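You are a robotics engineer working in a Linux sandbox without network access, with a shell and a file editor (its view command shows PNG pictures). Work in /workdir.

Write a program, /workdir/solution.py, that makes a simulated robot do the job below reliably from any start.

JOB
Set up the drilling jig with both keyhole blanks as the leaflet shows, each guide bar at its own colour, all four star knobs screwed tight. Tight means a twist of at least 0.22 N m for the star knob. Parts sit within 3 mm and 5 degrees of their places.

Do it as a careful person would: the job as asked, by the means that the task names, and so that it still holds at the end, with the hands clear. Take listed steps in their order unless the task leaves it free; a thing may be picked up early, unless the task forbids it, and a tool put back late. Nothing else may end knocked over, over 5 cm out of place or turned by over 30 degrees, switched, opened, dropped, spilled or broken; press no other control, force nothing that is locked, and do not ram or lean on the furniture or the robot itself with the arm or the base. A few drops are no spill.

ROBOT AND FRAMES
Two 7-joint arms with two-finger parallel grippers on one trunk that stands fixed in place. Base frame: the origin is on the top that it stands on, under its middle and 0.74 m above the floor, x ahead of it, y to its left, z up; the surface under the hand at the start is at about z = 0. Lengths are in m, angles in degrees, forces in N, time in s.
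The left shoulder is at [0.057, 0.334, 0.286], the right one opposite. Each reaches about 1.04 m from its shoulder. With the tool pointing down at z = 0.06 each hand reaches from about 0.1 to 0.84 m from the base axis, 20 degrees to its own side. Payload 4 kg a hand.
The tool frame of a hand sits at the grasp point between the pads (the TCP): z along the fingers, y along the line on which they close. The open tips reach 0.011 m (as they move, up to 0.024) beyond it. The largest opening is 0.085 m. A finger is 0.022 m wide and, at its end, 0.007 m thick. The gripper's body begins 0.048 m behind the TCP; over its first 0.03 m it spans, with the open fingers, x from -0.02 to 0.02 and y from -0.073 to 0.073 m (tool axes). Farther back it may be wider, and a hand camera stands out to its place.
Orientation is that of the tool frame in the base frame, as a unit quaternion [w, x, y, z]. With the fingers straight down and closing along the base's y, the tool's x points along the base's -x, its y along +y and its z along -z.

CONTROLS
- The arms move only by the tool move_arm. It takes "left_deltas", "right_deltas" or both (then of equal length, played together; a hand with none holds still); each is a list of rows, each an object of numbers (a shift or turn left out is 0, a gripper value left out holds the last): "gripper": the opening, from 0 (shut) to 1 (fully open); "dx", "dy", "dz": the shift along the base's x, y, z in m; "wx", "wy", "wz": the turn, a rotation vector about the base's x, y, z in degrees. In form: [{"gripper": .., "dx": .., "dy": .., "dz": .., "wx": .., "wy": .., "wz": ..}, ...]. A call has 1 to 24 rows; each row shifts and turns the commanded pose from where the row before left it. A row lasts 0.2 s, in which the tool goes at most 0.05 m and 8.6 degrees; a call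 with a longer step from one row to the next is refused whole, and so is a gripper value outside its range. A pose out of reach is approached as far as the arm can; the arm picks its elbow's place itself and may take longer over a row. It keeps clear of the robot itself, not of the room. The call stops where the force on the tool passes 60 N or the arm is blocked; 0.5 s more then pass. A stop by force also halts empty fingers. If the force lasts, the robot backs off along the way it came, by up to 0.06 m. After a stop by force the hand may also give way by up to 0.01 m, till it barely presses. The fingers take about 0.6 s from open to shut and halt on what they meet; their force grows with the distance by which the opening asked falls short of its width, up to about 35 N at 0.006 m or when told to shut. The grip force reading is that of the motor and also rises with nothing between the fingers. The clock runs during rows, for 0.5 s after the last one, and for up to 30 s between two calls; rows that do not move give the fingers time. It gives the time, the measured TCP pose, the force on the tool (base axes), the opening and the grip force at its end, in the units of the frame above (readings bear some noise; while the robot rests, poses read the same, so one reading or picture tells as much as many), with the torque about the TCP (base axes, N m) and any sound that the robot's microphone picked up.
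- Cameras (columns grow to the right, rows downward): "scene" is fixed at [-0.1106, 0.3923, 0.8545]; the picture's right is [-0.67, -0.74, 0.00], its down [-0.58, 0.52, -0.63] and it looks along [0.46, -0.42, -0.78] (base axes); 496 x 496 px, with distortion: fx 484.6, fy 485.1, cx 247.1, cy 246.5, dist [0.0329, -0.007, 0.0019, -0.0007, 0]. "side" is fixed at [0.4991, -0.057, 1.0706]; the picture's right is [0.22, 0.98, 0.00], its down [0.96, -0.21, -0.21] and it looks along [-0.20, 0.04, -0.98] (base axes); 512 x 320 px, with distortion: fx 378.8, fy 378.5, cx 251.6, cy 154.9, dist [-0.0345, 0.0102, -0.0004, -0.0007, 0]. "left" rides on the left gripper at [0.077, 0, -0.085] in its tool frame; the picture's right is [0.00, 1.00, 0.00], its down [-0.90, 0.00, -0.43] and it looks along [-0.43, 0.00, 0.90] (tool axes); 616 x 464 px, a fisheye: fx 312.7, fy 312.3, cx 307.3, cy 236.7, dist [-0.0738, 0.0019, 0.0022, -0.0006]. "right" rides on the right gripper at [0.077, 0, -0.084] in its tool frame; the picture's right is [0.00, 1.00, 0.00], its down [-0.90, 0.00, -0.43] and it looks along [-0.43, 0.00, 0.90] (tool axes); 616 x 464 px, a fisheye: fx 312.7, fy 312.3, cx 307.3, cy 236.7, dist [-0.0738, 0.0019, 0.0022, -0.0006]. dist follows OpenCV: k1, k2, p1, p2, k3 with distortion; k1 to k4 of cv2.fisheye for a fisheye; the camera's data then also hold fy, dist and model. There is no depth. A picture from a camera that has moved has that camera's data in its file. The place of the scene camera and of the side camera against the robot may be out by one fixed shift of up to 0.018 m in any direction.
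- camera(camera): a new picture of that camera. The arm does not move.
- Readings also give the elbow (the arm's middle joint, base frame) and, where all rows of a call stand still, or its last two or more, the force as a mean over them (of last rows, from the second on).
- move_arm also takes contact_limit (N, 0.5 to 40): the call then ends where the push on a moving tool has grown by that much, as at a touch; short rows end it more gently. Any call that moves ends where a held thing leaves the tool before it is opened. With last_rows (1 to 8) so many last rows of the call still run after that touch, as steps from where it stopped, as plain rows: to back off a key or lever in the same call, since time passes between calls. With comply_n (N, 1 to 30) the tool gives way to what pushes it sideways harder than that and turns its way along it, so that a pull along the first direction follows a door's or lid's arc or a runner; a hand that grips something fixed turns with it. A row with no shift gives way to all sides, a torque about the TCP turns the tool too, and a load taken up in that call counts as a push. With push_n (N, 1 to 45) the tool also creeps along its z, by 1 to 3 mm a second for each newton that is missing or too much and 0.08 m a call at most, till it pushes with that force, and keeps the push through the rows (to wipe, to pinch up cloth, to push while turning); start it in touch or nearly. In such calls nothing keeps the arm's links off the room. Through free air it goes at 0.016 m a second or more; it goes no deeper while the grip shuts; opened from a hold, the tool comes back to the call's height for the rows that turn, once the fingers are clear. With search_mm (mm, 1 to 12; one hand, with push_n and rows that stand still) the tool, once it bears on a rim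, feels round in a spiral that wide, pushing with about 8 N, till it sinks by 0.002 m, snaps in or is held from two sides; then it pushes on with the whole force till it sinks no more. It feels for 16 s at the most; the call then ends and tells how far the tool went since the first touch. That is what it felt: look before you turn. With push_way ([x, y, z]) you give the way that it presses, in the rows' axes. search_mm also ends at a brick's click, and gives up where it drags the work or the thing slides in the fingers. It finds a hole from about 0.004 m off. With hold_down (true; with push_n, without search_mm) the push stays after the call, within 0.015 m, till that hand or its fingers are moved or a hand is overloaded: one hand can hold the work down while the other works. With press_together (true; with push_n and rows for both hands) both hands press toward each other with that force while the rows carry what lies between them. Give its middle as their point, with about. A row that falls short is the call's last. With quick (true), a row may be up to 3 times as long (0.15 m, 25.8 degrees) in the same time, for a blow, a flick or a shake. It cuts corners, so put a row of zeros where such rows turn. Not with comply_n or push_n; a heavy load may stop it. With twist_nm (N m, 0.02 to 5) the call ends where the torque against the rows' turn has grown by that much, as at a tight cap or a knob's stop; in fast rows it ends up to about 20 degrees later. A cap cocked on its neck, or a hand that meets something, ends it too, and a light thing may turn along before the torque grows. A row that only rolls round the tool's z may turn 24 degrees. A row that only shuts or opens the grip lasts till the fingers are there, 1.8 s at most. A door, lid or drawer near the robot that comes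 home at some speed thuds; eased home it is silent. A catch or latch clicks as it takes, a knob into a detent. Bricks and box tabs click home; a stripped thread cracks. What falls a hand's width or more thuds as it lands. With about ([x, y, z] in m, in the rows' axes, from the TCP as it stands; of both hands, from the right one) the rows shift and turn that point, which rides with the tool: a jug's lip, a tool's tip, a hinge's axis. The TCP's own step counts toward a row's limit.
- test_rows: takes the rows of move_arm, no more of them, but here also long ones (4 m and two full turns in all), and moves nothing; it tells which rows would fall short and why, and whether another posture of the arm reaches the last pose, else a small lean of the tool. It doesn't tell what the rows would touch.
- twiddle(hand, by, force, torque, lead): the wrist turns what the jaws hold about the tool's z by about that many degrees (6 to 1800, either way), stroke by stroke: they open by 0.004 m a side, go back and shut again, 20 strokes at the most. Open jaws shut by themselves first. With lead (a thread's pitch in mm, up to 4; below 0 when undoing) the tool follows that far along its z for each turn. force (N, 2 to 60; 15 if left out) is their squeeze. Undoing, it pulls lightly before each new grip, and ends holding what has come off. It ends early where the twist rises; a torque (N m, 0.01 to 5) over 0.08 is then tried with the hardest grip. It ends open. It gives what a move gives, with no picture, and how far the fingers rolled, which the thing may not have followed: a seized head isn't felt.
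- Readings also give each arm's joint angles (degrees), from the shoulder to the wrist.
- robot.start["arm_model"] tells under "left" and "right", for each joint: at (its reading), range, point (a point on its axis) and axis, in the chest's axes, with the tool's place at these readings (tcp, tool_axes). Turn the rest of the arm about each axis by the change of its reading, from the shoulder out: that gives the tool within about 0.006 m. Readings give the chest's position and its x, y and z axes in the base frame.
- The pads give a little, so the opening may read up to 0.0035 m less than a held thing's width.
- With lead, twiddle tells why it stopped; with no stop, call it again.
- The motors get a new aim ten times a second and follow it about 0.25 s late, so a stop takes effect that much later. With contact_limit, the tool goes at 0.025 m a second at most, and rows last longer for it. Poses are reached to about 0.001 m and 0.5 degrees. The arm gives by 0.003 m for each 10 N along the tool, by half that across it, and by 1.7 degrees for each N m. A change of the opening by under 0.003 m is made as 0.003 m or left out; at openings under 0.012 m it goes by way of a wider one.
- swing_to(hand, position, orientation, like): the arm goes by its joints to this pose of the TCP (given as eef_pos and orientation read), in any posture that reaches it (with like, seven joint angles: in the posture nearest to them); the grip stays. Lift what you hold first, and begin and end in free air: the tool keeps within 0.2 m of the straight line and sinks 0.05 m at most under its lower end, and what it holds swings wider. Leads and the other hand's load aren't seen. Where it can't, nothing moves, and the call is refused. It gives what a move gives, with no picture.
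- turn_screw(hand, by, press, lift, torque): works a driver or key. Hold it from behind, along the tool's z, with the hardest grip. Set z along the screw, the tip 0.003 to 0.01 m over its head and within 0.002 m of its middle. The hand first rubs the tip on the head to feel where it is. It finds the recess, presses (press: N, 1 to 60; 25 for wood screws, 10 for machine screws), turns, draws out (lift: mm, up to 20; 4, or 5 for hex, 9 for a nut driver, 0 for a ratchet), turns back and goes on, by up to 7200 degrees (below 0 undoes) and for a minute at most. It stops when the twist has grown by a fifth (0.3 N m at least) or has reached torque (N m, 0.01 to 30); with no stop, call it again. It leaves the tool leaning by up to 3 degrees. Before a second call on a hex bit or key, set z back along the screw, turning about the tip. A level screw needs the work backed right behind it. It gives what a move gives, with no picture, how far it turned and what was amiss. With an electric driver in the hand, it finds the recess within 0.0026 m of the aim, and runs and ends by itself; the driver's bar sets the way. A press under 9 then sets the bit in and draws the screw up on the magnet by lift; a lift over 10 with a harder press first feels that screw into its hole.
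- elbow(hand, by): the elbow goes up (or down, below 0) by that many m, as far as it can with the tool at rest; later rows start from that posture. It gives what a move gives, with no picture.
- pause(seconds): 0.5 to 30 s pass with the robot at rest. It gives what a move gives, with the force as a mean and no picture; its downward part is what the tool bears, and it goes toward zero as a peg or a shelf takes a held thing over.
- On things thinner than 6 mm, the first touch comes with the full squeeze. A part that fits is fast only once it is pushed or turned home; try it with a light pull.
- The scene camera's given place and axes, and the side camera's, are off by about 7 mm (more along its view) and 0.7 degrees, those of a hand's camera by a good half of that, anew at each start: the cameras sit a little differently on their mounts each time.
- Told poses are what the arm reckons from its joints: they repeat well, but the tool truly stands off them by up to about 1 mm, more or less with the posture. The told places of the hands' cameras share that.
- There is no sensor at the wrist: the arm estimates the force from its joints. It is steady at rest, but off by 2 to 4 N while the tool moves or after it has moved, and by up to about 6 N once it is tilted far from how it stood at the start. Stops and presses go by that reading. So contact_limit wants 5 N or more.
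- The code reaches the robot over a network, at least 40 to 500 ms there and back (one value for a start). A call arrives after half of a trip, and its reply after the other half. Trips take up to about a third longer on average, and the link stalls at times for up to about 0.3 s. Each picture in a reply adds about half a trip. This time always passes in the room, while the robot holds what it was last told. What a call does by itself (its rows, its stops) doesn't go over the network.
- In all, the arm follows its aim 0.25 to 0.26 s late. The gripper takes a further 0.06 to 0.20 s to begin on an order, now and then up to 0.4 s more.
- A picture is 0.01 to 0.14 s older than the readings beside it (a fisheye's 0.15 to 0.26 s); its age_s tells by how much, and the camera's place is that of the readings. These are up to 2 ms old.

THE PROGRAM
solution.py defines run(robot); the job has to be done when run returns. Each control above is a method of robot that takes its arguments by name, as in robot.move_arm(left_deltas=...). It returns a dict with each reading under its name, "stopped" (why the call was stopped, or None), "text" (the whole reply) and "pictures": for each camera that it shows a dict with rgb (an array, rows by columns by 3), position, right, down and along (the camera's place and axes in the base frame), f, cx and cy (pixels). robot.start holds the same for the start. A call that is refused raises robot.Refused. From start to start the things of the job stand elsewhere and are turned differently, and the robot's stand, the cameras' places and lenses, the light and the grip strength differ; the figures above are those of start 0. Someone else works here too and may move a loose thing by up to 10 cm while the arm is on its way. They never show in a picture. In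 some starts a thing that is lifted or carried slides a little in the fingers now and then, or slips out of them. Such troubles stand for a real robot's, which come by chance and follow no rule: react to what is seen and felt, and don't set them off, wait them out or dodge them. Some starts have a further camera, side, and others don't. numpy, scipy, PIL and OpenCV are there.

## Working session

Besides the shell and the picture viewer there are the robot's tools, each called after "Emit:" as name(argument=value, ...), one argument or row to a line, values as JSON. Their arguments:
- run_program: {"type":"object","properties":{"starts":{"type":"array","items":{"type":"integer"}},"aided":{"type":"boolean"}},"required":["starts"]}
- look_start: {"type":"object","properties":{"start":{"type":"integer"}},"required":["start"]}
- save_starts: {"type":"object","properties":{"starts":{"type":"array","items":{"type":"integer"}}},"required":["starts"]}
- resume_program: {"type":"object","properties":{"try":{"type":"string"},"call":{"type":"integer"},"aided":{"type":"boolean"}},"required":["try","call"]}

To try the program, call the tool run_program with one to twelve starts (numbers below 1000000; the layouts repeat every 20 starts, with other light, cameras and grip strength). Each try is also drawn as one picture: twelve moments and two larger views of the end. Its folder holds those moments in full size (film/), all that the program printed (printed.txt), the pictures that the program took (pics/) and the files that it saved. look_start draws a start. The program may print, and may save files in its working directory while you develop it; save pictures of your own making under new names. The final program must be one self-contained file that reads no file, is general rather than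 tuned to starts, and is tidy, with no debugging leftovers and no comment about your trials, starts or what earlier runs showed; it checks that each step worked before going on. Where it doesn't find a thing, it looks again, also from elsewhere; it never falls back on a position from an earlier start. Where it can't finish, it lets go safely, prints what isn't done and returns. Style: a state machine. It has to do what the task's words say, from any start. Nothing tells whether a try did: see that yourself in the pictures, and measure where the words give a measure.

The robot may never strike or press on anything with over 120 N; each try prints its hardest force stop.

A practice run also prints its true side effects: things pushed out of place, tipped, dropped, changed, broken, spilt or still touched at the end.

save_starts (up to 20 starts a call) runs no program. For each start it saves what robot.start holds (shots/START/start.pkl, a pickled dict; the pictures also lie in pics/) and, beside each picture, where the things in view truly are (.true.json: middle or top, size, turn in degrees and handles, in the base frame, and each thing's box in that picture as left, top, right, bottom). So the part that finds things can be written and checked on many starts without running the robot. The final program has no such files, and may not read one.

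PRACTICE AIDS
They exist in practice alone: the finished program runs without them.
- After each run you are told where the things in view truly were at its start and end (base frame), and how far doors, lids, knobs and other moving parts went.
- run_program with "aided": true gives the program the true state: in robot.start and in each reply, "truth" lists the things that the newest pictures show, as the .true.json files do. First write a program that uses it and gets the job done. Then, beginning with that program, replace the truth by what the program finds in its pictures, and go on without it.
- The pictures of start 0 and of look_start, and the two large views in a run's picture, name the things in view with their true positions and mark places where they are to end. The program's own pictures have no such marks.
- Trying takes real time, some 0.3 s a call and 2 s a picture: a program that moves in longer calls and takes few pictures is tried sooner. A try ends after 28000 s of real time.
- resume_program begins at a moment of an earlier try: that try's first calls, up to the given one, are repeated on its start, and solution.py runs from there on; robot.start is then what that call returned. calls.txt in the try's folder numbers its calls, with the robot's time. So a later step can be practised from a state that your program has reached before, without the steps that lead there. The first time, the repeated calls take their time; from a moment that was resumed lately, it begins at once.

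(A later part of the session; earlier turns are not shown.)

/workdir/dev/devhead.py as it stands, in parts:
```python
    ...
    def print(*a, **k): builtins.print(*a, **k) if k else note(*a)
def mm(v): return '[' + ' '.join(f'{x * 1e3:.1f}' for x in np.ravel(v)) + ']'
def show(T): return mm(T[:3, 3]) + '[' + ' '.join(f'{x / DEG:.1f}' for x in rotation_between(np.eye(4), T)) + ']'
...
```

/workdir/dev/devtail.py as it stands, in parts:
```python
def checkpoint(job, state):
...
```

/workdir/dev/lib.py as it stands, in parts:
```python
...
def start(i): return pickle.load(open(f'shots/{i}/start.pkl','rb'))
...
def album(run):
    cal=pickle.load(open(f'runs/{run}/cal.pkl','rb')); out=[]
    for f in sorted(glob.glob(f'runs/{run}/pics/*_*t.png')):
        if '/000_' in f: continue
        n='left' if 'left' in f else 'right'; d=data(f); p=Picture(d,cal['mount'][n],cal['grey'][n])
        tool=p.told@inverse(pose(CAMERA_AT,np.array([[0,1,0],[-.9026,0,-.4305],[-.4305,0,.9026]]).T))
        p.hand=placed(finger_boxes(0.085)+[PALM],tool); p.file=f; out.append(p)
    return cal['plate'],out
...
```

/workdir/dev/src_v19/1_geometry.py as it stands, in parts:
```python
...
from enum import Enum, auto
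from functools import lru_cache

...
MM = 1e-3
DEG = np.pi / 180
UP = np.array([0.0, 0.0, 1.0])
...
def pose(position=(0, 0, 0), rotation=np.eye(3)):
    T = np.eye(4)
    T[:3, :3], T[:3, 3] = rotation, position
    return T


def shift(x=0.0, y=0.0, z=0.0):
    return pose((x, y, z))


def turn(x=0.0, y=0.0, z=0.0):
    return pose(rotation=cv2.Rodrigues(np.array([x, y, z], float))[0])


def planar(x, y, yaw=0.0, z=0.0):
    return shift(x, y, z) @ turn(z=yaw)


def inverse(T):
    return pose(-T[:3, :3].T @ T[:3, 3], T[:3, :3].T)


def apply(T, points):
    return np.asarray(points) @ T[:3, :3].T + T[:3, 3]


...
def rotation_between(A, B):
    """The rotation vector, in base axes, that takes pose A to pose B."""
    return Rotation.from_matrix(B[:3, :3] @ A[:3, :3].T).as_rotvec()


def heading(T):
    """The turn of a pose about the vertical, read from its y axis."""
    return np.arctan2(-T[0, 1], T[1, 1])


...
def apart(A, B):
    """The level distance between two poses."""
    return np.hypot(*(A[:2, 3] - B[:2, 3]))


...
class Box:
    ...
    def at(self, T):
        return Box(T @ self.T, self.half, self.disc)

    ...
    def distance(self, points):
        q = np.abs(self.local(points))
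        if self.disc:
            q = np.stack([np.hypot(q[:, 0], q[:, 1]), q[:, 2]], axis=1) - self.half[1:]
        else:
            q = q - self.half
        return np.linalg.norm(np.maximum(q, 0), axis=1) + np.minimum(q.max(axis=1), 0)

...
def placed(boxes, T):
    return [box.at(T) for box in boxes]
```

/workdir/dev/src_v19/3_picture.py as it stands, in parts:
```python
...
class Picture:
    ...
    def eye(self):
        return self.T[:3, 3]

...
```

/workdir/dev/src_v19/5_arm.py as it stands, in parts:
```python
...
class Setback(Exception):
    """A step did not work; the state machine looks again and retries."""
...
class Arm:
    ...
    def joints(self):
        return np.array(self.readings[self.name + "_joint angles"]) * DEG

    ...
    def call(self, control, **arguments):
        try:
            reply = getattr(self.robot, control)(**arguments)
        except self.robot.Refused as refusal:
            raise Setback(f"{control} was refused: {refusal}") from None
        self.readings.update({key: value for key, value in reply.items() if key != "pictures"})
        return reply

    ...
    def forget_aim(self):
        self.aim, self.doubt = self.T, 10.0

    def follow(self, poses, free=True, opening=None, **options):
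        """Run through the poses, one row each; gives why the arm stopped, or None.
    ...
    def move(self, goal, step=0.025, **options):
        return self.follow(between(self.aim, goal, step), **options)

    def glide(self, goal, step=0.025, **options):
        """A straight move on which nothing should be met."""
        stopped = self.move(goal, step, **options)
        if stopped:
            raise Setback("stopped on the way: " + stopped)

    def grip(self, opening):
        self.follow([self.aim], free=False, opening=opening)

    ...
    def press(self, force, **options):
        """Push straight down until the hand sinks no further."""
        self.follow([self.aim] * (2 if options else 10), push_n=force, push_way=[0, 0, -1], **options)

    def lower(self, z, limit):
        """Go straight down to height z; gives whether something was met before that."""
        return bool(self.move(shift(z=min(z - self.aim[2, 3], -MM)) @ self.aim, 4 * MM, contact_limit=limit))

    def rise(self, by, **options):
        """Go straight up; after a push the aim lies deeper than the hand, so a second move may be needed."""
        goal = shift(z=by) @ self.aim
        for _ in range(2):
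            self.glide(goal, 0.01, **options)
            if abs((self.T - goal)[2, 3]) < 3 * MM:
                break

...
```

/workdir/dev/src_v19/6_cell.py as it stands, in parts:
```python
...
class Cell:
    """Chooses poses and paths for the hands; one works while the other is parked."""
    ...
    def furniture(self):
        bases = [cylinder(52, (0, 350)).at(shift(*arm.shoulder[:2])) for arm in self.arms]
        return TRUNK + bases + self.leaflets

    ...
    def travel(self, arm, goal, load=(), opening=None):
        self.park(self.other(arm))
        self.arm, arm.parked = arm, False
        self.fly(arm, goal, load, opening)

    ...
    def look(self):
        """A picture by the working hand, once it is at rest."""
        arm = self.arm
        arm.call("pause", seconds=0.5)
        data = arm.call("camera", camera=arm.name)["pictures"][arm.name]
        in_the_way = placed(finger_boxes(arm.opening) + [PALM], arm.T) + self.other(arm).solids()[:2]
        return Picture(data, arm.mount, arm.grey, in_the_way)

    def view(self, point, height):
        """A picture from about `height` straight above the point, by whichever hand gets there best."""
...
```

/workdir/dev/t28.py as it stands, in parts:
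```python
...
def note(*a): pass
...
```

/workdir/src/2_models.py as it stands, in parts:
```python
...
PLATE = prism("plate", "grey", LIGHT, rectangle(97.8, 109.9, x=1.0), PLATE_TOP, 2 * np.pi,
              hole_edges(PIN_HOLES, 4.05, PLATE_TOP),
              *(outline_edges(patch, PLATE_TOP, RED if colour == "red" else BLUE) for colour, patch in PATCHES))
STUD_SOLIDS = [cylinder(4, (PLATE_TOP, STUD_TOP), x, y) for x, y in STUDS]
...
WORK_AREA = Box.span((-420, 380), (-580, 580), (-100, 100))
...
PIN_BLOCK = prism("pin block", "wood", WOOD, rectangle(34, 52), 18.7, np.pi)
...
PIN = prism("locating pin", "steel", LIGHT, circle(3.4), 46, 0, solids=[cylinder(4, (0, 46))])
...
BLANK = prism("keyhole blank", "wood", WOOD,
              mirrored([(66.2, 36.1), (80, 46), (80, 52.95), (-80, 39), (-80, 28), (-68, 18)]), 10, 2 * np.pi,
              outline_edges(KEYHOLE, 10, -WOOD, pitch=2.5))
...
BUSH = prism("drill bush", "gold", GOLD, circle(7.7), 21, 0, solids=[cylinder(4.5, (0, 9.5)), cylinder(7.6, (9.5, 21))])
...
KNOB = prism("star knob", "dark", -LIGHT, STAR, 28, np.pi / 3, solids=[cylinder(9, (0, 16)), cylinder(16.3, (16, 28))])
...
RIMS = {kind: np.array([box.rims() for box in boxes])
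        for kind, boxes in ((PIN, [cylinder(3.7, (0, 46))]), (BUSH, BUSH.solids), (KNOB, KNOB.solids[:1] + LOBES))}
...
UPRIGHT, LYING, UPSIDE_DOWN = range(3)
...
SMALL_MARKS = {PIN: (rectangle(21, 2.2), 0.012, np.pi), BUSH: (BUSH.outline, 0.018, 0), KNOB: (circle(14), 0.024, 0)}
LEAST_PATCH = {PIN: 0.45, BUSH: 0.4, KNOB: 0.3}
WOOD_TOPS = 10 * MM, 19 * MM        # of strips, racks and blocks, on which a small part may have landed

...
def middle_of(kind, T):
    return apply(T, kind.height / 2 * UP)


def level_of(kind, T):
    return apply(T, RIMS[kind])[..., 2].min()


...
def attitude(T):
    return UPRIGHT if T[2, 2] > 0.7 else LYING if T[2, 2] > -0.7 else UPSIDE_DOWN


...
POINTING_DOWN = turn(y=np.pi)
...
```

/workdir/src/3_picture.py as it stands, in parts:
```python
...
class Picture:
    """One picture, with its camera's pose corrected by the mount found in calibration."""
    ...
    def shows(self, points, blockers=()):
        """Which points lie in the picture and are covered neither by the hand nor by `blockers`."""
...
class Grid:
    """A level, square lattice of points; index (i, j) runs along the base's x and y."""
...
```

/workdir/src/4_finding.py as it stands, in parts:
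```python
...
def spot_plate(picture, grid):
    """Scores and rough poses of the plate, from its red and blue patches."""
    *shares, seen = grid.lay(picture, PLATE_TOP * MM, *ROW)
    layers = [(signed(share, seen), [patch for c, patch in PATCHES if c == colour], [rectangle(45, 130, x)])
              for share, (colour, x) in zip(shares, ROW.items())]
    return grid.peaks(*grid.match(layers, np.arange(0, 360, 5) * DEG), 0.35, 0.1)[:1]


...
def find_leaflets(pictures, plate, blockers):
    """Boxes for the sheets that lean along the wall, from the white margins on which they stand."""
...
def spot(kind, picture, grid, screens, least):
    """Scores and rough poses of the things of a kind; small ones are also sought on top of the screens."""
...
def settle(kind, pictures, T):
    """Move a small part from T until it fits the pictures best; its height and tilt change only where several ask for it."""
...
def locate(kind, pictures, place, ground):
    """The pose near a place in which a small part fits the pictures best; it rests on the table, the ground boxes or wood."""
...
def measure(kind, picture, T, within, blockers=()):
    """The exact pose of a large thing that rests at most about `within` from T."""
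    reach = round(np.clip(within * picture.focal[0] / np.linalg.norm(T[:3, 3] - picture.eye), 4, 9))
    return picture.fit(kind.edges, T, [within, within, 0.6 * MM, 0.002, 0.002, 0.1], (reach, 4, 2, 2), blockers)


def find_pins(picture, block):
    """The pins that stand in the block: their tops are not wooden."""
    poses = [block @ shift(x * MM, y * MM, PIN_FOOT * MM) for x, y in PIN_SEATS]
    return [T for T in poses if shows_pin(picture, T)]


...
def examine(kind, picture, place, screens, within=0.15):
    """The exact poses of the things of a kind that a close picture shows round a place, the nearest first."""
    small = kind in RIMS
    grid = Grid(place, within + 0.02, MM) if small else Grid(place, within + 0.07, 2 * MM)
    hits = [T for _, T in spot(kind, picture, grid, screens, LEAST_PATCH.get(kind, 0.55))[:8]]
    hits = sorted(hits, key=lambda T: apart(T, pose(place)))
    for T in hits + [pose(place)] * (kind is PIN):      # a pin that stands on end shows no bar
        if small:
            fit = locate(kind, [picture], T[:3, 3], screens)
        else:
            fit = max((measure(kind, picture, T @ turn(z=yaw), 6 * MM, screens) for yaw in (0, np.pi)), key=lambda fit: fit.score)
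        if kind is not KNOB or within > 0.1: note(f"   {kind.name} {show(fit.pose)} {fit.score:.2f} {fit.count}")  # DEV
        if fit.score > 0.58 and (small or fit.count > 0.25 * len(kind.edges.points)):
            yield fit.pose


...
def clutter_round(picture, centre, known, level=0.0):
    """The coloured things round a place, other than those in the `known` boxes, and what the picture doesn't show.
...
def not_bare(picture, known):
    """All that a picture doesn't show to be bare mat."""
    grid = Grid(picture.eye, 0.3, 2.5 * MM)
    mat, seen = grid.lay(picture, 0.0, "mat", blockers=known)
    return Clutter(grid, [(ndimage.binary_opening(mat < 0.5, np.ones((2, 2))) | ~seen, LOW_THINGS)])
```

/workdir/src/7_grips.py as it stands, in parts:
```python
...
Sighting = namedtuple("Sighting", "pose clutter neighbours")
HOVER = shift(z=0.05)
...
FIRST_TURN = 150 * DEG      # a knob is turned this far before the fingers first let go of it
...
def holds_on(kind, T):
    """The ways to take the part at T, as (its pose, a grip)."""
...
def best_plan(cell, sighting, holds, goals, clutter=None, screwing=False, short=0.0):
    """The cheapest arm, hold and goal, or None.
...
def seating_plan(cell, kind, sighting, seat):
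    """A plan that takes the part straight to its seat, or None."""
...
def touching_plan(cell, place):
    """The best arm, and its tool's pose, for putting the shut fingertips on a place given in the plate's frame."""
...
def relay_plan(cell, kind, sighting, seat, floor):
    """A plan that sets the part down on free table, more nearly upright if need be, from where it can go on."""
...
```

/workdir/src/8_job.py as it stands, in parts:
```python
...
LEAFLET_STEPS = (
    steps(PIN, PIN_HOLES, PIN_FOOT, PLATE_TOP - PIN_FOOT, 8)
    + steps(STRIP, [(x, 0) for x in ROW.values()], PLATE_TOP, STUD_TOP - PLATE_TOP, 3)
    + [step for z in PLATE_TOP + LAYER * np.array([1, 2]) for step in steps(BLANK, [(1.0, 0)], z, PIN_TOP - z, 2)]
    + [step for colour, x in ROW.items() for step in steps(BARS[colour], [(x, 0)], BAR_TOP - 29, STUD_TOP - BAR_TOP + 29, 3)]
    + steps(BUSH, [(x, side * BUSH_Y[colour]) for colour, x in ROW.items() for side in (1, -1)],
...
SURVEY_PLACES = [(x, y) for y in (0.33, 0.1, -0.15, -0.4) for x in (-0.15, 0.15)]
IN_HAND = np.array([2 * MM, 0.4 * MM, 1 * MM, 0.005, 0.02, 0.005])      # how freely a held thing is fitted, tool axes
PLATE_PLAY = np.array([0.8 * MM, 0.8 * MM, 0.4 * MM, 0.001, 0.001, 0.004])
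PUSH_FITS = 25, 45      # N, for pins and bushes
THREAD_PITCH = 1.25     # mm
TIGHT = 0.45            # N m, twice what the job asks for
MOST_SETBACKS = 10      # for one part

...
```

```bash
cd /workdir; python3 - <<'E'
import sys; sys.path.insert(0,'dev'); from sub import sub
sub('2',"LEAST_PATCH = {PIN: 0.45, BUSH: 0.4, KNOB: 0.3}\n","LEAST_PATCH = {PIN: 0.55, BUSH: 0.4, KNOB: 0.3}\nLEAST_FIT = {PIN: 0.7, BUSH: 0.62, KNOB: 0.55}\n")
sub('4','''    hits = sorted(hits, key=lambda T: apart(T, pose(place)))
    for T in hits + [pose(place)] * (kind is PIN):      # a pin that stands on end shows no bar
''','''    # A pin that stands on end shows no bright bar, and much else does: there the place and the best match come first.
    for T in [pose(place)] + hits if kind is PIN else sorted(hits, key=lambda T: apart(T, pose(place))):
''')
sub('4',"if fit.score > 0.58 and","if fit.score > LEAST_FIT.get(kind, 0.6) and")
sub('4',"round a place, the nearest first.","round a place, the likeliest first.")
s=open('src/8_job.py').read()
a=s.index('MOST_SETBACKS = ')
s=s[:a]+'''MOST_SETBACKS = 14      # for one part

Lead = namedtuple("Lead", "kind place")     # something worth a close look


class State(Enum):
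    CALIBRATE = auto()
    SURVEY = auto()
    NEXT_STEP = auto()
    FIND = auto()
    STUDY = auto()
    PLAN = auto()
    MAKE_ROOM = auto()
    PICK = auto()
    LINE_UP = auto()
    SEAT = auto()
    SCREW = auto()
    SET_DOWN = auto()
    LET_GO = auto()
    CHECK = auto()
    RECOVER = auto()
    FINISH = auto()
    STOPPED = auto()


class Job:
    """The state machine: each state is a method that gives the next state."""

    def __init__(self, robot):
        self.robot, self.cell = robot, Cell(robot)
        self.todo = list(LEAFLET_STEPS)
        self.album, self.leads = [], {}     # the pictures of the last survey; for each kind, where to look
        self.dismissed = []     # places at which the part that is sought has proved not to be
        self.picture = self.sighting = self.plan_made = None
        self.block = None       # the pose of the pins' block
        self.in_block = False   # the part is a pin that stands in that block
        self.held = None        # the pose of the part in the tool's frame
        self.home = None        # the tool's pose with that part seated
        self.relaying = False   # the part is on its way to the table, not to the jig
        self.mishap = False     # something has been lost from the fingers, so parts may lie anyhow
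        self.setbacks = self.surveys = 0

    def run(self, state=State.CALIBRATE):
        while state is not State.STOPPED:
            try:
                state = getattr(self, state.name.lower())()
            except Setback as setback:
                print(f"{state.name}: {setback}")
                state = State.RECOVER
            checkpoint(self, state)  # DEV

    @property
    def step(self):
        return self.todo[0]

    @property
    def arm(self):
        return self.cell.arm

    def screens(self):
        """What hides the table, or shows colours that are not those of loose parts."""
        return self.cell.furniture() + placed(self.cell.jig, self.cell.plate)

    def ground(self):
        """The screens, and what else a small part is known to be able to lie on."""
        return self.screens() + (placed(PIN_BLOCK.solids, self.block) if self.step.kind is PIN and self.block is not None else [])

    # ------------------------------------------------------------ getting to know the table

    def calibrate(self):
        """Find the plate, then learn above it how each hand's camera sits."""
        cell, pictures = self.cell, self.robot.start["pictures"]
        if not any(arm.calibrated for arm in cell.arms):
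            if self.setbacks:
                for arm in cell.arms:
                    arm.glide(shift(z=0.015) @ arm.aim @ turn(z=-arm.sense * np.sign(arm.joints[6]) * 50 * DEG))
                pictures = {name: self.robot.camera(camera=name)["pictures"][name] for name in pictures}
            found = [hit for data in pictures.values() for hit in spot_plate(Picture(data), Grid((0.3, 0), 0.8, 4 * MM))]
            if not found:
                raise Setback("the plate isn't in sight")
            cell.plate = max(found, key=lambda hit: hit[0])[1]
        for arm in cell.arms:
            if not arm.calibrated:
                self.album += cell.calibrate(arm)
        return State.SURVEY

    def lookouts(self, near):
        """Places from above which the table can be seen, the nearest first; they differ in each survey."""
        places = [np.r_[place + self.cell.random.normal(0, 0.04 * min(self.surveys, 2), 2), 0] for place in SURVEY_PLACES]
        return sorted(apply(self.cell.plate, places), key=lambda place: np.linalg.norm(place - near))

    def survey(self):
        """Look over the whole table from high up."""
        cell = self.cell
        if self.surveys:
            self.album = []
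        for place in self.lookouts(self.arm.shoulder):
            try:
                self.album.append(cell.view(place, 0.38))
            except Setback as setback:
                print("survey:", setback)
        cell.leaflets = cell.leaflets or find_leaflets(self.album, cell.plate, cell.furniture())
        self.leads, self.dismissed, self.surveys = {}, [], self.surveys + 1
        return State.FIND if self.surveys > 1 else State.NEXT_STEP

    def surveyed(self, kind):
        """Where the survey shows something like this kind, the likeliest first."""
        area, spacing = WORK_AREA.at(self.cell.plate), 0.02 if kind in RIMS else 0.035
        hits = [(score, T) for picture in self.album
                for score, T in spot(kind, picture, Grid(picture.eye, 0.3, (1.5 if kind is PIN else 2.5) * MM), self.screens(), 0.45)
                if area.distance(T[None, :3, 3])[0] < 0]
        ranked = sorted(((score + 0.02 * sum(apart(T, other) < spacing for _, other in hits)
                          - max(0.0, apart(T, self.cell.plate) - 0.4), T) for score, T in hits), key=lambda hit: -hit[0])
        kept = []
        for _, T in ranked:
            if all(apart(T, other) > spacing for other in kept):
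                kept.append(T)
        return [Lead(kind, T[:3, 3]) for T in kept[:7]]

    def leads_to(self, kind):
        if kind not in self.leads:
            sought = [kind] if kind is not PIN else [PIN_BLOCK, PIN] if self.surveys > 1 else [PIN_BLOCK]
            self.leads[kind] = [lead for each in sought for lead in self.surveyed(each)]
        return self.leads[kind]

    def strike_off(self, sought, T):
        """Forget the leads that point to the thing at T."""
        leads, within = self.leads_to(self.step.kind), np.inf if sought is PIN_BLOCK else 0.02
        leads[:] = [lead for lead in leads if lead.kind is not sought or apart(pose(lead.place), T) > within]

    def expect(self, place):
        """Look for the part near this place next; a stray pin waits until those in the block are out of the way."""
        kind = self.step.kind
        leads = self.leads_to(kind)
        leads.insert(sum(lead.kind is PIN_BLOCK for lead in leads), Lead(kind, place * [1, 1, 0]))
        self.dismissed = []

    # ------------------------------------------------------------ finding one part

    def next_step(self):
        self.setbacks, self.dismissed, self.cell.failed_grips = 0, [], []
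        if not self.todo:
            return State.FINISH
        note(f"== {len(LEAFLET_STEPS) - len(self.todo)} {self.step.kind.name} call {self.robot.n}")  # DEV
        return State.FIND

    def is_new(self, kind, T):
        return all(apart(pose(middle_of(kind, T)), pose(place)) > 0.01 for place in self.dismissed)

    def find(self):
        """Look closely at the likeliest place for the next part."""
        kind, cell = self.step.kind, self.cell
        leads = self.leads_to(kind)
        if self.setbacks > MOST_SETBACKS:
            return State.FINISH
        if not leads:
            print(f"no {kind.name} is known of; looking over the table again")
            self.setbacks += 3
            return State.SURVEY
        sought, place = lead = leads.pop(0)
        self.picture = cell.view(place, 0.23 if sought is BLANK or sought.period == np.pi else 0.2)
        seen = examine(sought, self.picture, place, self.ground() if sought is PIN else self.screens())
        T = next((T for T in seen if sought is PIN_BLOCK or self.is_new(sought, T)), None)
        if T is None:
            return State.FIND
        middle = middle_of(sought, T)
        leads.insert(0, lead)
        self.strike_off(sought, pose(middle))
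        leads.insert(0, Lead(sought, middle))
        if apart(pose(middle), pose(place)) > 0.035:
            self.dismissed.append(place)
            return State.FIND
        self.in_block, cell.pins = sought is PIN_BLOCK, []
        if self.in_block:
            self.block, pins = T, find_pins(self.picture, T)
            fresh = [pin for pin in pins if self.is_new(PIN, pin)]
            if not fresh:
                leads.pop(0)
                return State.FIND
            T = fresh[self.setbacks // 2 % len(fresh)]
            cell.pins = [box.at(other) for other in pins if other is not T for box in PIN.solids]
        self.behold(T)
        doubtful = sought in RIMS and (self.mishap or self.setbacks or attitude(T) != UPRIGHT or level_of(kind, T) > 2 * MM)
        return State.STUDY if doubtful else State.PLAN

    def behold(self, T):
        """Note where the part is, and what the last close picture shows round it."""
        kind, middle = self.step.kind, middle_of(self.step.kind, T)
        knobs = [other for other in examine(KNOB, self.picture, middle, self.screens(), 0.1) if apart(other, T) > 0.01]
        level = level_of(kind, T) if kind in RIMS and not self.in_block else 0.0
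        clutter = clutter_round(self.picture, middle, self.screens() + placed(kind.solids, T), level)
        self.sighting = Sighting(T, clutter, [box.at(other) for other in knobs for box in KNOB.solids])

    def study(self):
        """Look at a small part from two more sides, to tell which way up it is and what it lies on."""
        kind, cell, T = self.step.kind, self.cell, self.sighting.pose
        middle, rims, pictures = middle_of(kind, T), apply(T, RIMS[kind]).reshape(-1, 3), [self.picture]
        toward = np.arctan2(*(cell.plate[:3, 3] - middle)[1::-1])
        for bearing in toward + np.array([-45, 45, 135, -135, 0, 90, -90]) * DEG:
            if len(pictures) < 3:
                try:
                    picture = cell.view(apply(planar(*middle[:2], bearing), [0.085, 0, 0]), 0.2)
                    pictures += [picture] * bool(picture.shows(rims, cell.furniture()).mean() > 0.95)
                except Setback as setback:
                    print("looking from another side:", setback)
        fit = locate(kind, pictures, middle, self.ground())
        note(f"   studied {len(pictures)} {mm(middle_of(kind, fit.pose))} tilt {np.arccos(np.clip(fit.pose[2, 2], -1, 1)) / DEG:.0f} level {level_of(kind, fit.pose) * 1e3:.1f} {fit.score:.2f}")  # DEV
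        if fit.score < LEAST_FIT[kind] - 0.06:
            self.dismissed.append(middle)
            raise Setback(f"that is no {kind.name}, or it has been moved")
        self.behold(fit.pose)
        return State.PLAN

    def plan(self):
        self.plan_made = seating_plan(self.cell, self.step.kind, self.sighting, self.cell.plate @ self.step.seat)
        self.relaying = self.plan_made is None
        return State.MAKE_ROOM if self.relaying else State.PICK

    def make_room(self):
        """No hand can take the part straight to its seat: find free table on which to put it for a better grip."""
        kind, seat, T = self.step.kind, self.cell.plate @ self.step.seat, self.sighting.pose
        if best_plan(self.cell, self.sighting, holds_on(kind, T), [T], self.sighting.clutter):
            for place in self.lookouts(T[:3, 3])[:5]:
                floor = not_bare(self.cell.view(place, 0.38), self.screens())
                self.plan_made = relay_plan(self.cell, kind, self.sighting, seat, floor)
                if self.plan_made:
                    self.setbacks += 1
                    return State.PICK
        leads = self.leads_to(kind)
        leads[:] = leads[1:] + leads[:1]
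        self.dismissed += [middle_of(kind, T)] * (len(leads) > 1)
        raise Setback(f"no hand can take the {kind.name} from where it is")

    # ------------------------------------------------------------ moving one part

    def pick(self):
        """Measure the part again from just above, go down round it, shut the fingers and lift it."""
        (kind, _, entry, _), cell, (_, arm, grip, T, _) = self.step, self.cell, self.plan_made
        p = self.plan_made; note(f"   plan {arm.name} cost {p.cost:.1f} grip {show(grip.tool @ POINTING_DOWN)}" + f" relay to {show(p.goal)}" * self.relaying)  # DEV
        cell.failed_grips.append(T @ grip.tool)
        cell.travel(arm, HOVER @ T @ grip.tool, opening=grip.width + 2 * grip.gap)
        picture = cell.look()
        if self.in_block:
            fit = measure(PIN_BLOCK, picture, self.block, 3 * MM, cell.pins + placed(PIN.solids, T))
            fit = fit._replace(pose=fit.pose @ inverse(self.block) @ T)
        elif kind in RIMS:
            fit = settle(kind, [picture], T)
        else:
            fit = measure(kind, picture, T, 4 * MM, self.screens())
        note(f"   again {show(inverse(T) @ fit.pose)} {fit.score:.2f} {fit.count}")  # DEV
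        spin = rotation_between(T, fit.pose)[2] * bool(kind.period or attitude(T) == LYING)
        if fit.score < 0.5 or apart(fit.pose, T) > 4.5 * MM or abs(spin) > 15 * DEG:
            raise Setback(f"the {kind.name} isn't where it was")
        T = pose(np.r_[fit.pose[:2, 3], T[2, 3]], (turn(z=spin) @ T)[:3, :3])
        arm.glide(shift(z=0.035) @ T @ grip.tool)
        if arm.move(T @ grip.tool, 5 * MM, contact_limit=7) and (arm.T - T @ grip.tool)[2, 3] > 2 * MM:
            raise Setback("the fingers met something")
        tool = arm.T
        arm.grip(0.0)
        note(f"   gripped {arm.opening * 1e3:.1f} off {show(inverse(T @ grip.tool) @ tool)}")  # DEV
        if not self.holding():
            self.dismissed += [middle_of(kind, T)] * (arm.opening < 2 * MM)
            raise Setback(f"the fingers didn't close on the {kind.name}")
        slip = inverse(tool) @ T @ grip.tool        # the pads put right all but what lies in their plane
        self.held = shift(slip[0, 3], 0, slip[2, 3]) @ turn(y=rotation_between(np.eye(4), slip)[1]) @ inverse(grip.tool)
        self.plan_made = self.plan_made._replace(source=T)
        self.strike_off(kind, pose(middle_of(kind, T)))
        arm.rise(max(0.03, entry + 0.01))
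        self.confirm_hold()
        return State.SET_DOWN if self.relaying else State.LINE_UP

    def holding(self):
        return -4.5 * MM < self.arm.opening - self.plan_made.grip.width < 2.5 * MM

    def confirm_hold(self):
        if not self.holding():
            raise Setback(f"the {self.step.kind.name} has left the fingers")

    def load(self):
        return placed(self.step.kind.solids, self.held)

    def line_up(self):
        """Carry the part over its seat, and measure it and the plate in one picture."""
        (kind, _, entry, _), arm, cell = self.step, self.arm, self.cell
        seat = inverse(cell.plate) @ self.plan_made.goal
        cell.travel(arm, shift(z=entry + 0.015) @ arm.plate @ seat @ inverse(self.held), self.load())
        picture, T = cell.look(), arm.T @ self.held
        self.confirm_hold()
        plate = picture.fit(PLATE.edges, arm.plate, PLATE_PLAY, (4, 3, 2), placed(cell.jig[1:], arm.plate) + placed(kind.solids, T))
        note(f"   at seat {mm((plate.pose @ seat - arm.plate @ seat)[:3, 3])} {plate.score:.2f} {plate.count} open {arm.opening * 1e3:.1f} call {self.robot.n}")  # DEV
        if kind not in RIMS:        # it may have slid in the fingers
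            fits = [picture.fit(kind.edges, arm.T @ shift(x) @ self.held, IN_HAND, (6, 4, 2), frame=arm.T) for x in SLIDES]
            part = max(fits, key=lambda fit: fit.score + 0.05 * (fit is fits[0]))
            note(f"   held {show(inverse(arm.T) @ part.pose @ inverse(self.held))} {' '.join(f'{f.score:.2f}' for f in fits)} {part.count}")  # DEV
            if part.score > 0.6:
                self.held = inverse(arm.T) @ part.pose
        seen = plate.pose if plate.score > 0.8 else arm.plate
        self.home = planar(*seen[:2, 3], heading(seen)) @ seat @ inverse(self.held)
        return State.SEAT

    def height(self):
        return self.arm.T[2, 3] - self.home[2, 3]

    def seat(self):
        """Lower the part; wherever it is held up, feel round for the way on."""
        (kind, _, entry, caught), arm = self.step, self.arm
        arm.glide(shift(z=entry + 7 * MM) @ self.home)
        for searches in range(4):
            arm.lower(self.home[2, 3] - 3 * MM, 8)
            note(f"   down {show(arm.T @ inverse(self.home)).split(']')[1]}] {mm((arm.T - self.home)[:3, 3])} F {arm.force}")  # DEV
            self.confirm_hold()
            if self.height() < caught:
                return State.SCREW if kind is KNOB else State.LET_GO
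            if searches < 3:
                arm.press(12, search_mm=4)
                note(f"   searched {show(arm.T @ inverse(self.home)).split(']')[1]}] {mm((arm.T - self.home)[:3, 3])} F {arm.force}")  # DEV
        raise Setback(f"the {kind.name} doesn't go home")

    def screw(self):
        """Start the thread, try it with a light pull, then screw the knob down."""
        arm = self.arm
        arm.follow([arm.aim @ turn(z=angle) for angle in np.linspace(0, FIRST_TURN, 11)[1:]], push_n=6)
        before = self.height()
        note(f"   turned {mm((arm.T - self.home)[:3, 3])} q7 {arm.joints[6] / DEG:.0f}")  # DEV
        arm.move(shift(z=8 * MM) @ arm.aim, MM, contact_limit=12)
        arm.forget_aim()
        note(f"   pulled {mm((arm.T - self.home)[:3, 3])}")  # DEV
        self.confirm_hold()
        if self.height() > before + 3 * MM:
            raise Setback("the thread hasn't caught")
        self.held = None
        for _ in range(8):
            try:
                reply = arm.call("twiddle", hand=arm.name, by=1800, force=25, torque=TIGHT, lead=THREAD_PITCH)
                note(f"   twiddle {mm((arm.T - self.home)[:3, 3])} {reply['fingers rolled']} {reply['stopped']}")  # DEV
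                arm.forget_aim()
                if "torque asked for" in str(reply["stopped"]):
                    return State.LET_GO
            except Setback as setback:
                print("screwing:", setback)
        self.setbacks = MOST_SETBACKS
        raise Setback("the knob doesn't get tight")

    def set_down(self):
        """Put the part on the table, or back where it was."""
        arm, goal = self.arm, self.plan_made.goal
        T = goal @ inverse(self.held)
        self.cell.travel(arm, shift(z=0.035) @ T, self.load())
        self.confirm_hold()
        arm.lower(T[2, 3] - 8 * MM, 6)
        note(f"   set down {mm((arm.T - T)[:3, 3])}")  # DEV
        if self.in_block and (arm.T - T)[2, 3] > 8 * MM:
            arm.press(10, search_mm=4)
        self.expect(middle_of(self.step.kind, goal))
        return State.LET_GO

    def release(self):
        self.arm.grip(max(self.arm.opening + 4 * MM * (self.held is not None), self.plan_made.grip.width + 5 * MM))
        self.held = None

    def let_go(self):
        self.release()
        self.arm.rise(0.035 if self.step.kind in RIMS else 0.05)
        return State.FIND if self.relaying else State.CHECK

    def check(self):
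        """Small parts are felt for, large ones looked at; one that lies askew is taken up again."""
        (kind, seat, *_), cell = self.step, self.cell
        if kind in RIMS:
            above = self.feel_top()
            if not -2.5 * MM < above < 1.8 * MM:
                self.setbacks += MOST_SETBACKS * (kind is KNOB and above > 0)       # a knob on its thread must not be pulled at
                self.lose(apply(cell.plate, seat[:3, 3]))
                raise Setback(f"the {kind.name} isn't in its place")
        else:
            allowed = min(2.0 + 0.3 * self.setbacks, 2.8) * MM
            fit, off = self.see_seated(cell.look())
            if off > allowed:
                fit, off = self.see_seated(cell.view(apply(cell.plate, seat[:3, 3]), 0.24))
            if off == np.inf or self.setbacks > MOST_SETBACKS:
                raise Setback(f"the {kind.name} isn't in its place")
            if off > allowed:
                print(f"the {kind.name} lies {off / MM:.1f} mm off its place")
                self.sighting, self.setbacks = Sighting(fit.pose, None, []), self.setbacks + 1
                return State.PLAN
        cell.jig = cell.jig + placed(kind.solids, seat)
        self.todo.pop(0)
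        return State.NEXT_STEP

    def see_seated(self, picture):
        """The pose of a large part near its seat, and how far off it is; infinitely far if it isn't seen."""
        kind, T = self.step.kind, self.arm.plate @ self.step.seat
        fit = measure(kind, picture, T, 5 * MM, placed(STUD_SOLIDS, self.arm.plate))
        note(f"   check {show(inverse(T) @ fit.pose)} {fit.score:.2f} {fit.count}")  # DEV
        off = max(apart(fit.pose, T), abs((fit.pose - T)[2, 3]) - MM, 0.04 * abs(rotation_between(T, fit.pose)[2]))
        return fit, off if fit.score > 0.5 else np.inf

    def feel_top(self):
        """Put the shut fingertips on the part and press it home if need be; gives how much too high it stands."""
        kind, seat, *_ = self.step
        arm, T = touching_plan(self.cell, apply(seat, kind.height * UP))
        self.cell.travel(arm, shift(z=0.017) @ T, opening=0.0)
        met = arm.lower(T[2, 3] - 4 * MM, 6)
        for force in PUSH_FITS if met and kind is not KNOB else ():
            if (arm.T - T)[2, 3] > MM:
                note(f"   high {(arm.T - T)[2, 3] * 1e3:.1f}")  # DEV
                arm.press(force)
        above = (arm.T - T)[2, 3]
        note(f"   felt {above * 1e3:.1f} {met}")  # DEV
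        arm.rise(0.025)
        return above

    # ------------------------------------------------------------ trouble and the end

    def lose(self, place):
        self.mishap = True
        self.expect(place)

    def recover(self):
        """Get the hand clear, then go on from what it holds, or look for the part again."""
        arm, self.setbacks = self.arm, self.setbacks + 1
        if self.setbacks > MOST_SETBACKS + (4 if self.held is not None or self.plan_made else 0):
            return State.FINISH
        if arm is None:
            return State.CALIBRATE
        note(f"   recover call {self.robot.n} at {show(arm.T @ POINTING_DOWN)} open {arm.opening * 1e3:.1f}")  # DEV
        arm.forget_aim()
        low = arm.T[2, 3] < 0.14
        if self.held is not None:
            place = middle_of(self.step.kind, arm.T @ self.held)
            stuck = self.holding() and low and arm.move(HOVER @ arm.aim, 0.01, contact_limit=30)
            if not stuck and self.holding():
                if self.relaying or self.setbacks % 3 == 0 or self.setbacks > MOST_SETBACKS:
                    self.relaying, self.plan_made = True, self.plan_made._replace(goal=self.plan_made.source)
                    return State.SET_DOWN
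                return State.LINE_UP
            self.lose(place)
        if self.plan_made and (self.held is not None or arm.opening < self.plan_made.grip.width + 4 * MM):
            self.release()
        if low:
            arm.move(HOVER @ arm.aim, 0.01, contact_limit=30)
        return State.FIND if self.surveys else State.CALIBRATE

    def finish(self):
        """Let go of anything still held, say what isn't done, and take the hands out of the way."""
        if self.todo:
            print("Not done:", ", ".join(step.kind.name for step in self.todo))
        actions = [self.put_down] * (self.held is not None)
        for action in actions + [partial(self.cell.park, arm) for arm in self.cell.arms if self.arm]:
            try:
                action()
            except Setback as setback:
                print("finishing:", setback)
        return State.STOPPED

    def put_down(self):
        self.arm.lower(0.02, 6)
        self.let_go()


def run(robot):
    Job(robot).run()
'''
s=s.replace("PLATE_PLAY = ","SLIDES = 0.0, 6 * MM, -6 * MM       # along the pads, from where it is sought\nPLATE_PLAY = ")
open('src/8_job.py','w').write(s)
sub('1',"from functools import lru_cache","from functools import lru_cache, partial")
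E
cat dev/dry.py dev/mock.py
```

```text
import sys;sys.path.insert(0,'dev')
from mock import *
def layout(i):
    T=truth.things(i); by=lambda n:[t for t in T if t['name']==n]
    b=min(by('keyhole blank'),key=lambda t:t['centre'][1]); yaw=(b['yaw']+90)*DEG
    plate=planar(*b['centre'][:2],yaw)@shift(0.0135,-0.193)
    def P(t): return planar(*t['centre'][:2],(t['yaw']+90)*DEG,t['foot_top_z'][0] if not t['tilt'] else 0)
    parts={PIN:[P(t) for t in by('locating pin')],STRIP:[P(t) for t in by('backing strip')],BLANK:[P(t) for t in by('keyhole blank')],
      BARS['red']:[P(t) for t in by('red guide bar')],BARS['blue']:[P(t) for t in by('blue guide bar')],
      BUSH:[P(t)@RESTS[BUSH][1 if t['tilt'] else 0] for t in by('drill bush')]}
    rg=np.random.default_rng(i)
    parts[KNOB]=[plate@planar(x*MM,y*MM,rg.uniform(0,1)) for x,y in [(185,220),(180,-170),(225,-290),(100,330)]]
    return plate,parts
def dry(i):
    c=mock_cell(i); plate,parts=layout(i); c.plate=plate
    for a in c.arms: a.plate=plate
    out=[]; t0=time.time()
    def attempt(name,f):
        t=time.time(); n=c.robot.calls
        try: r=f()
        except Setback as e: out.append(f'{name} FAILED {e};'); return None
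        if time.time()-t>8: out.append(f'{name} slow {time.time()-t:.0f};')
        return r or True
    for a in c.arms:
        toward = unit(np.r_[(a.shoulder - plate[:3, 3])[:2], 0])
        places = [np.r_[plate[:2, 3], 0.19] + toward * d for d in (0, 0.03, -0.03, 0.06, -0.06, 0.09, 0.12, 0.15)]
        places = [p for p in places if a.posture(tool_pose(p, 0)).slack > 0.03]
        attempt('cal'+a.name,lambda:c.travel(a,tool_pose(places[0],a.bearing(tool_pose(places[0],0))+np.pi-a.sense*125*DEG),opening=0.085))
    for p in sorted(apply(plate,[np.r_[p,0] for p in SURVEY_PLACES]),key=lambda p:np.linalg.norm(p-c.arm.shoulder)):
        attempt(f'survey{mm(apply(inverse(plate),p)[:2])}',lambda:c.view(p,0.38))
    c.leaflets=[Box.span((0,335),e,(-150,0)).at(plate@shift(x)@LEAFLET_LEAN) for x,e in ((0.226,(-250,220)),(0.212,(-934,-500)))]
    for n,s in enumerate(LEAFLET_STEPS):
        T=parts[s.kind].pop(0); name=f'{n}{s.kind.name.split()[-1]}'
        c.pins=[b.at(o) for o in parts[PIN] for b in PIN.solids]
        attempt(name+' view',lambda:c.view(T[:3,3]*[1,1,0],0.2 if s.kind.period<2 else 0.23))
        t=time.time(); p=seating_plan(c,s.kind,Sighting(T,None,[]),plate@s.seat)
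        if time.time()-t>10: out.append(f'{name} plan slow {time.time()-t:.0f};')
        if p is None: out.append(f'{name} NO PLAN;')
        else:
            a=p.arm; G=p.source@p.grip.tool
            if p.cost>9: out.append(f'{name} cost {p.cost:.0f};')
            if attempt(name+' hover',lambda:c.travel(a,HOVER@G,opening=p.grip.width+2*p.grip.gap)):
                a.glide(G,opening=p.grip.width); a.rise(0.03); H=p.goal@p.grip.tool
                if attempt(name+' carry',lambda:c.travel(a,shift(z=s.entry+0.015)@H,placed(s.kind.solids,inverse(p.grip.tool)))):
                    a.glide(H); a.rise(0.035)
        c.jig=c.jig+placed(s.kind.solids,s.seat)
    for a in c.arms: attempt('park',lambda:c.park(a))
    print(i,f'{time.time()-t0:.0f}s calls {c.robot.calls}',*out,flush=True)
if __name__=='__main__':
    for i in map(int,sys.argv[1:]): dry(i)
import sys;sys.path.insert(0,'dev')
from lib import *
class Mock:
    class Refused(Exception): pass
    def __init__(s,i):
        s.start=start(i); s.cell=None; s.calls=0; s.q={}
    def out(s,arm,T,q,g=None):
        x,y,z,w=Rotation.from_matrix(T[:3,:3]).as_quat(); n=arm.name; s.calls+=1
        r={n+'_eef_pos':T[:3,3].tolist(),n+'_orientation':[w,x,y,z],n+'_joint angles':(q/DEG).tolist(),'stopped':None}
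        if g is not None: r[n+'_opening']=g*0.085
        return r
    def arm(s,n): return [a for a in s.cell.arms if a.name==n][0]
    def swing_to(s,hand,position,orientation,like):
        a=s.arm(hand); w,*v=orientation
        return s.out(a,pose(position,Rotation.from_quat(v+[w]).as_matrix()),np.array(like)*DEG)
    def move_arm(s,**k):
        n='left' if 'left_deltas' in k else 'right'; a=s.arm(n); T=a.T; g=None
        for r in k[n+'_deltas']:
            T=pose(T[:3,3]+[r['dx'],r['dy'],r['dz']],(turn(r['wx']*DEG,r['wy']*DEG,r['wz']*DEG)@T)[:3,:3]); g=r.get('gripper',g)
        return s.out(a,T,a.joints+wrap(a.posture(T).joints-a.joints),g)
def mock_cell(i,run=None,plate=None):
    m=Mock(i); c=Cell(m); m.cell=c; c.look=lambda: None
    if run:
        d=pickle.load(open(f'runs/{run}/cal.pkl','rb')); c.plate=d['plate']; c.found=[Box(*b) for b in d['leaflets']]
    for a in c.arms: a.calibrated=True; a.plate=c.plate
    return c
```

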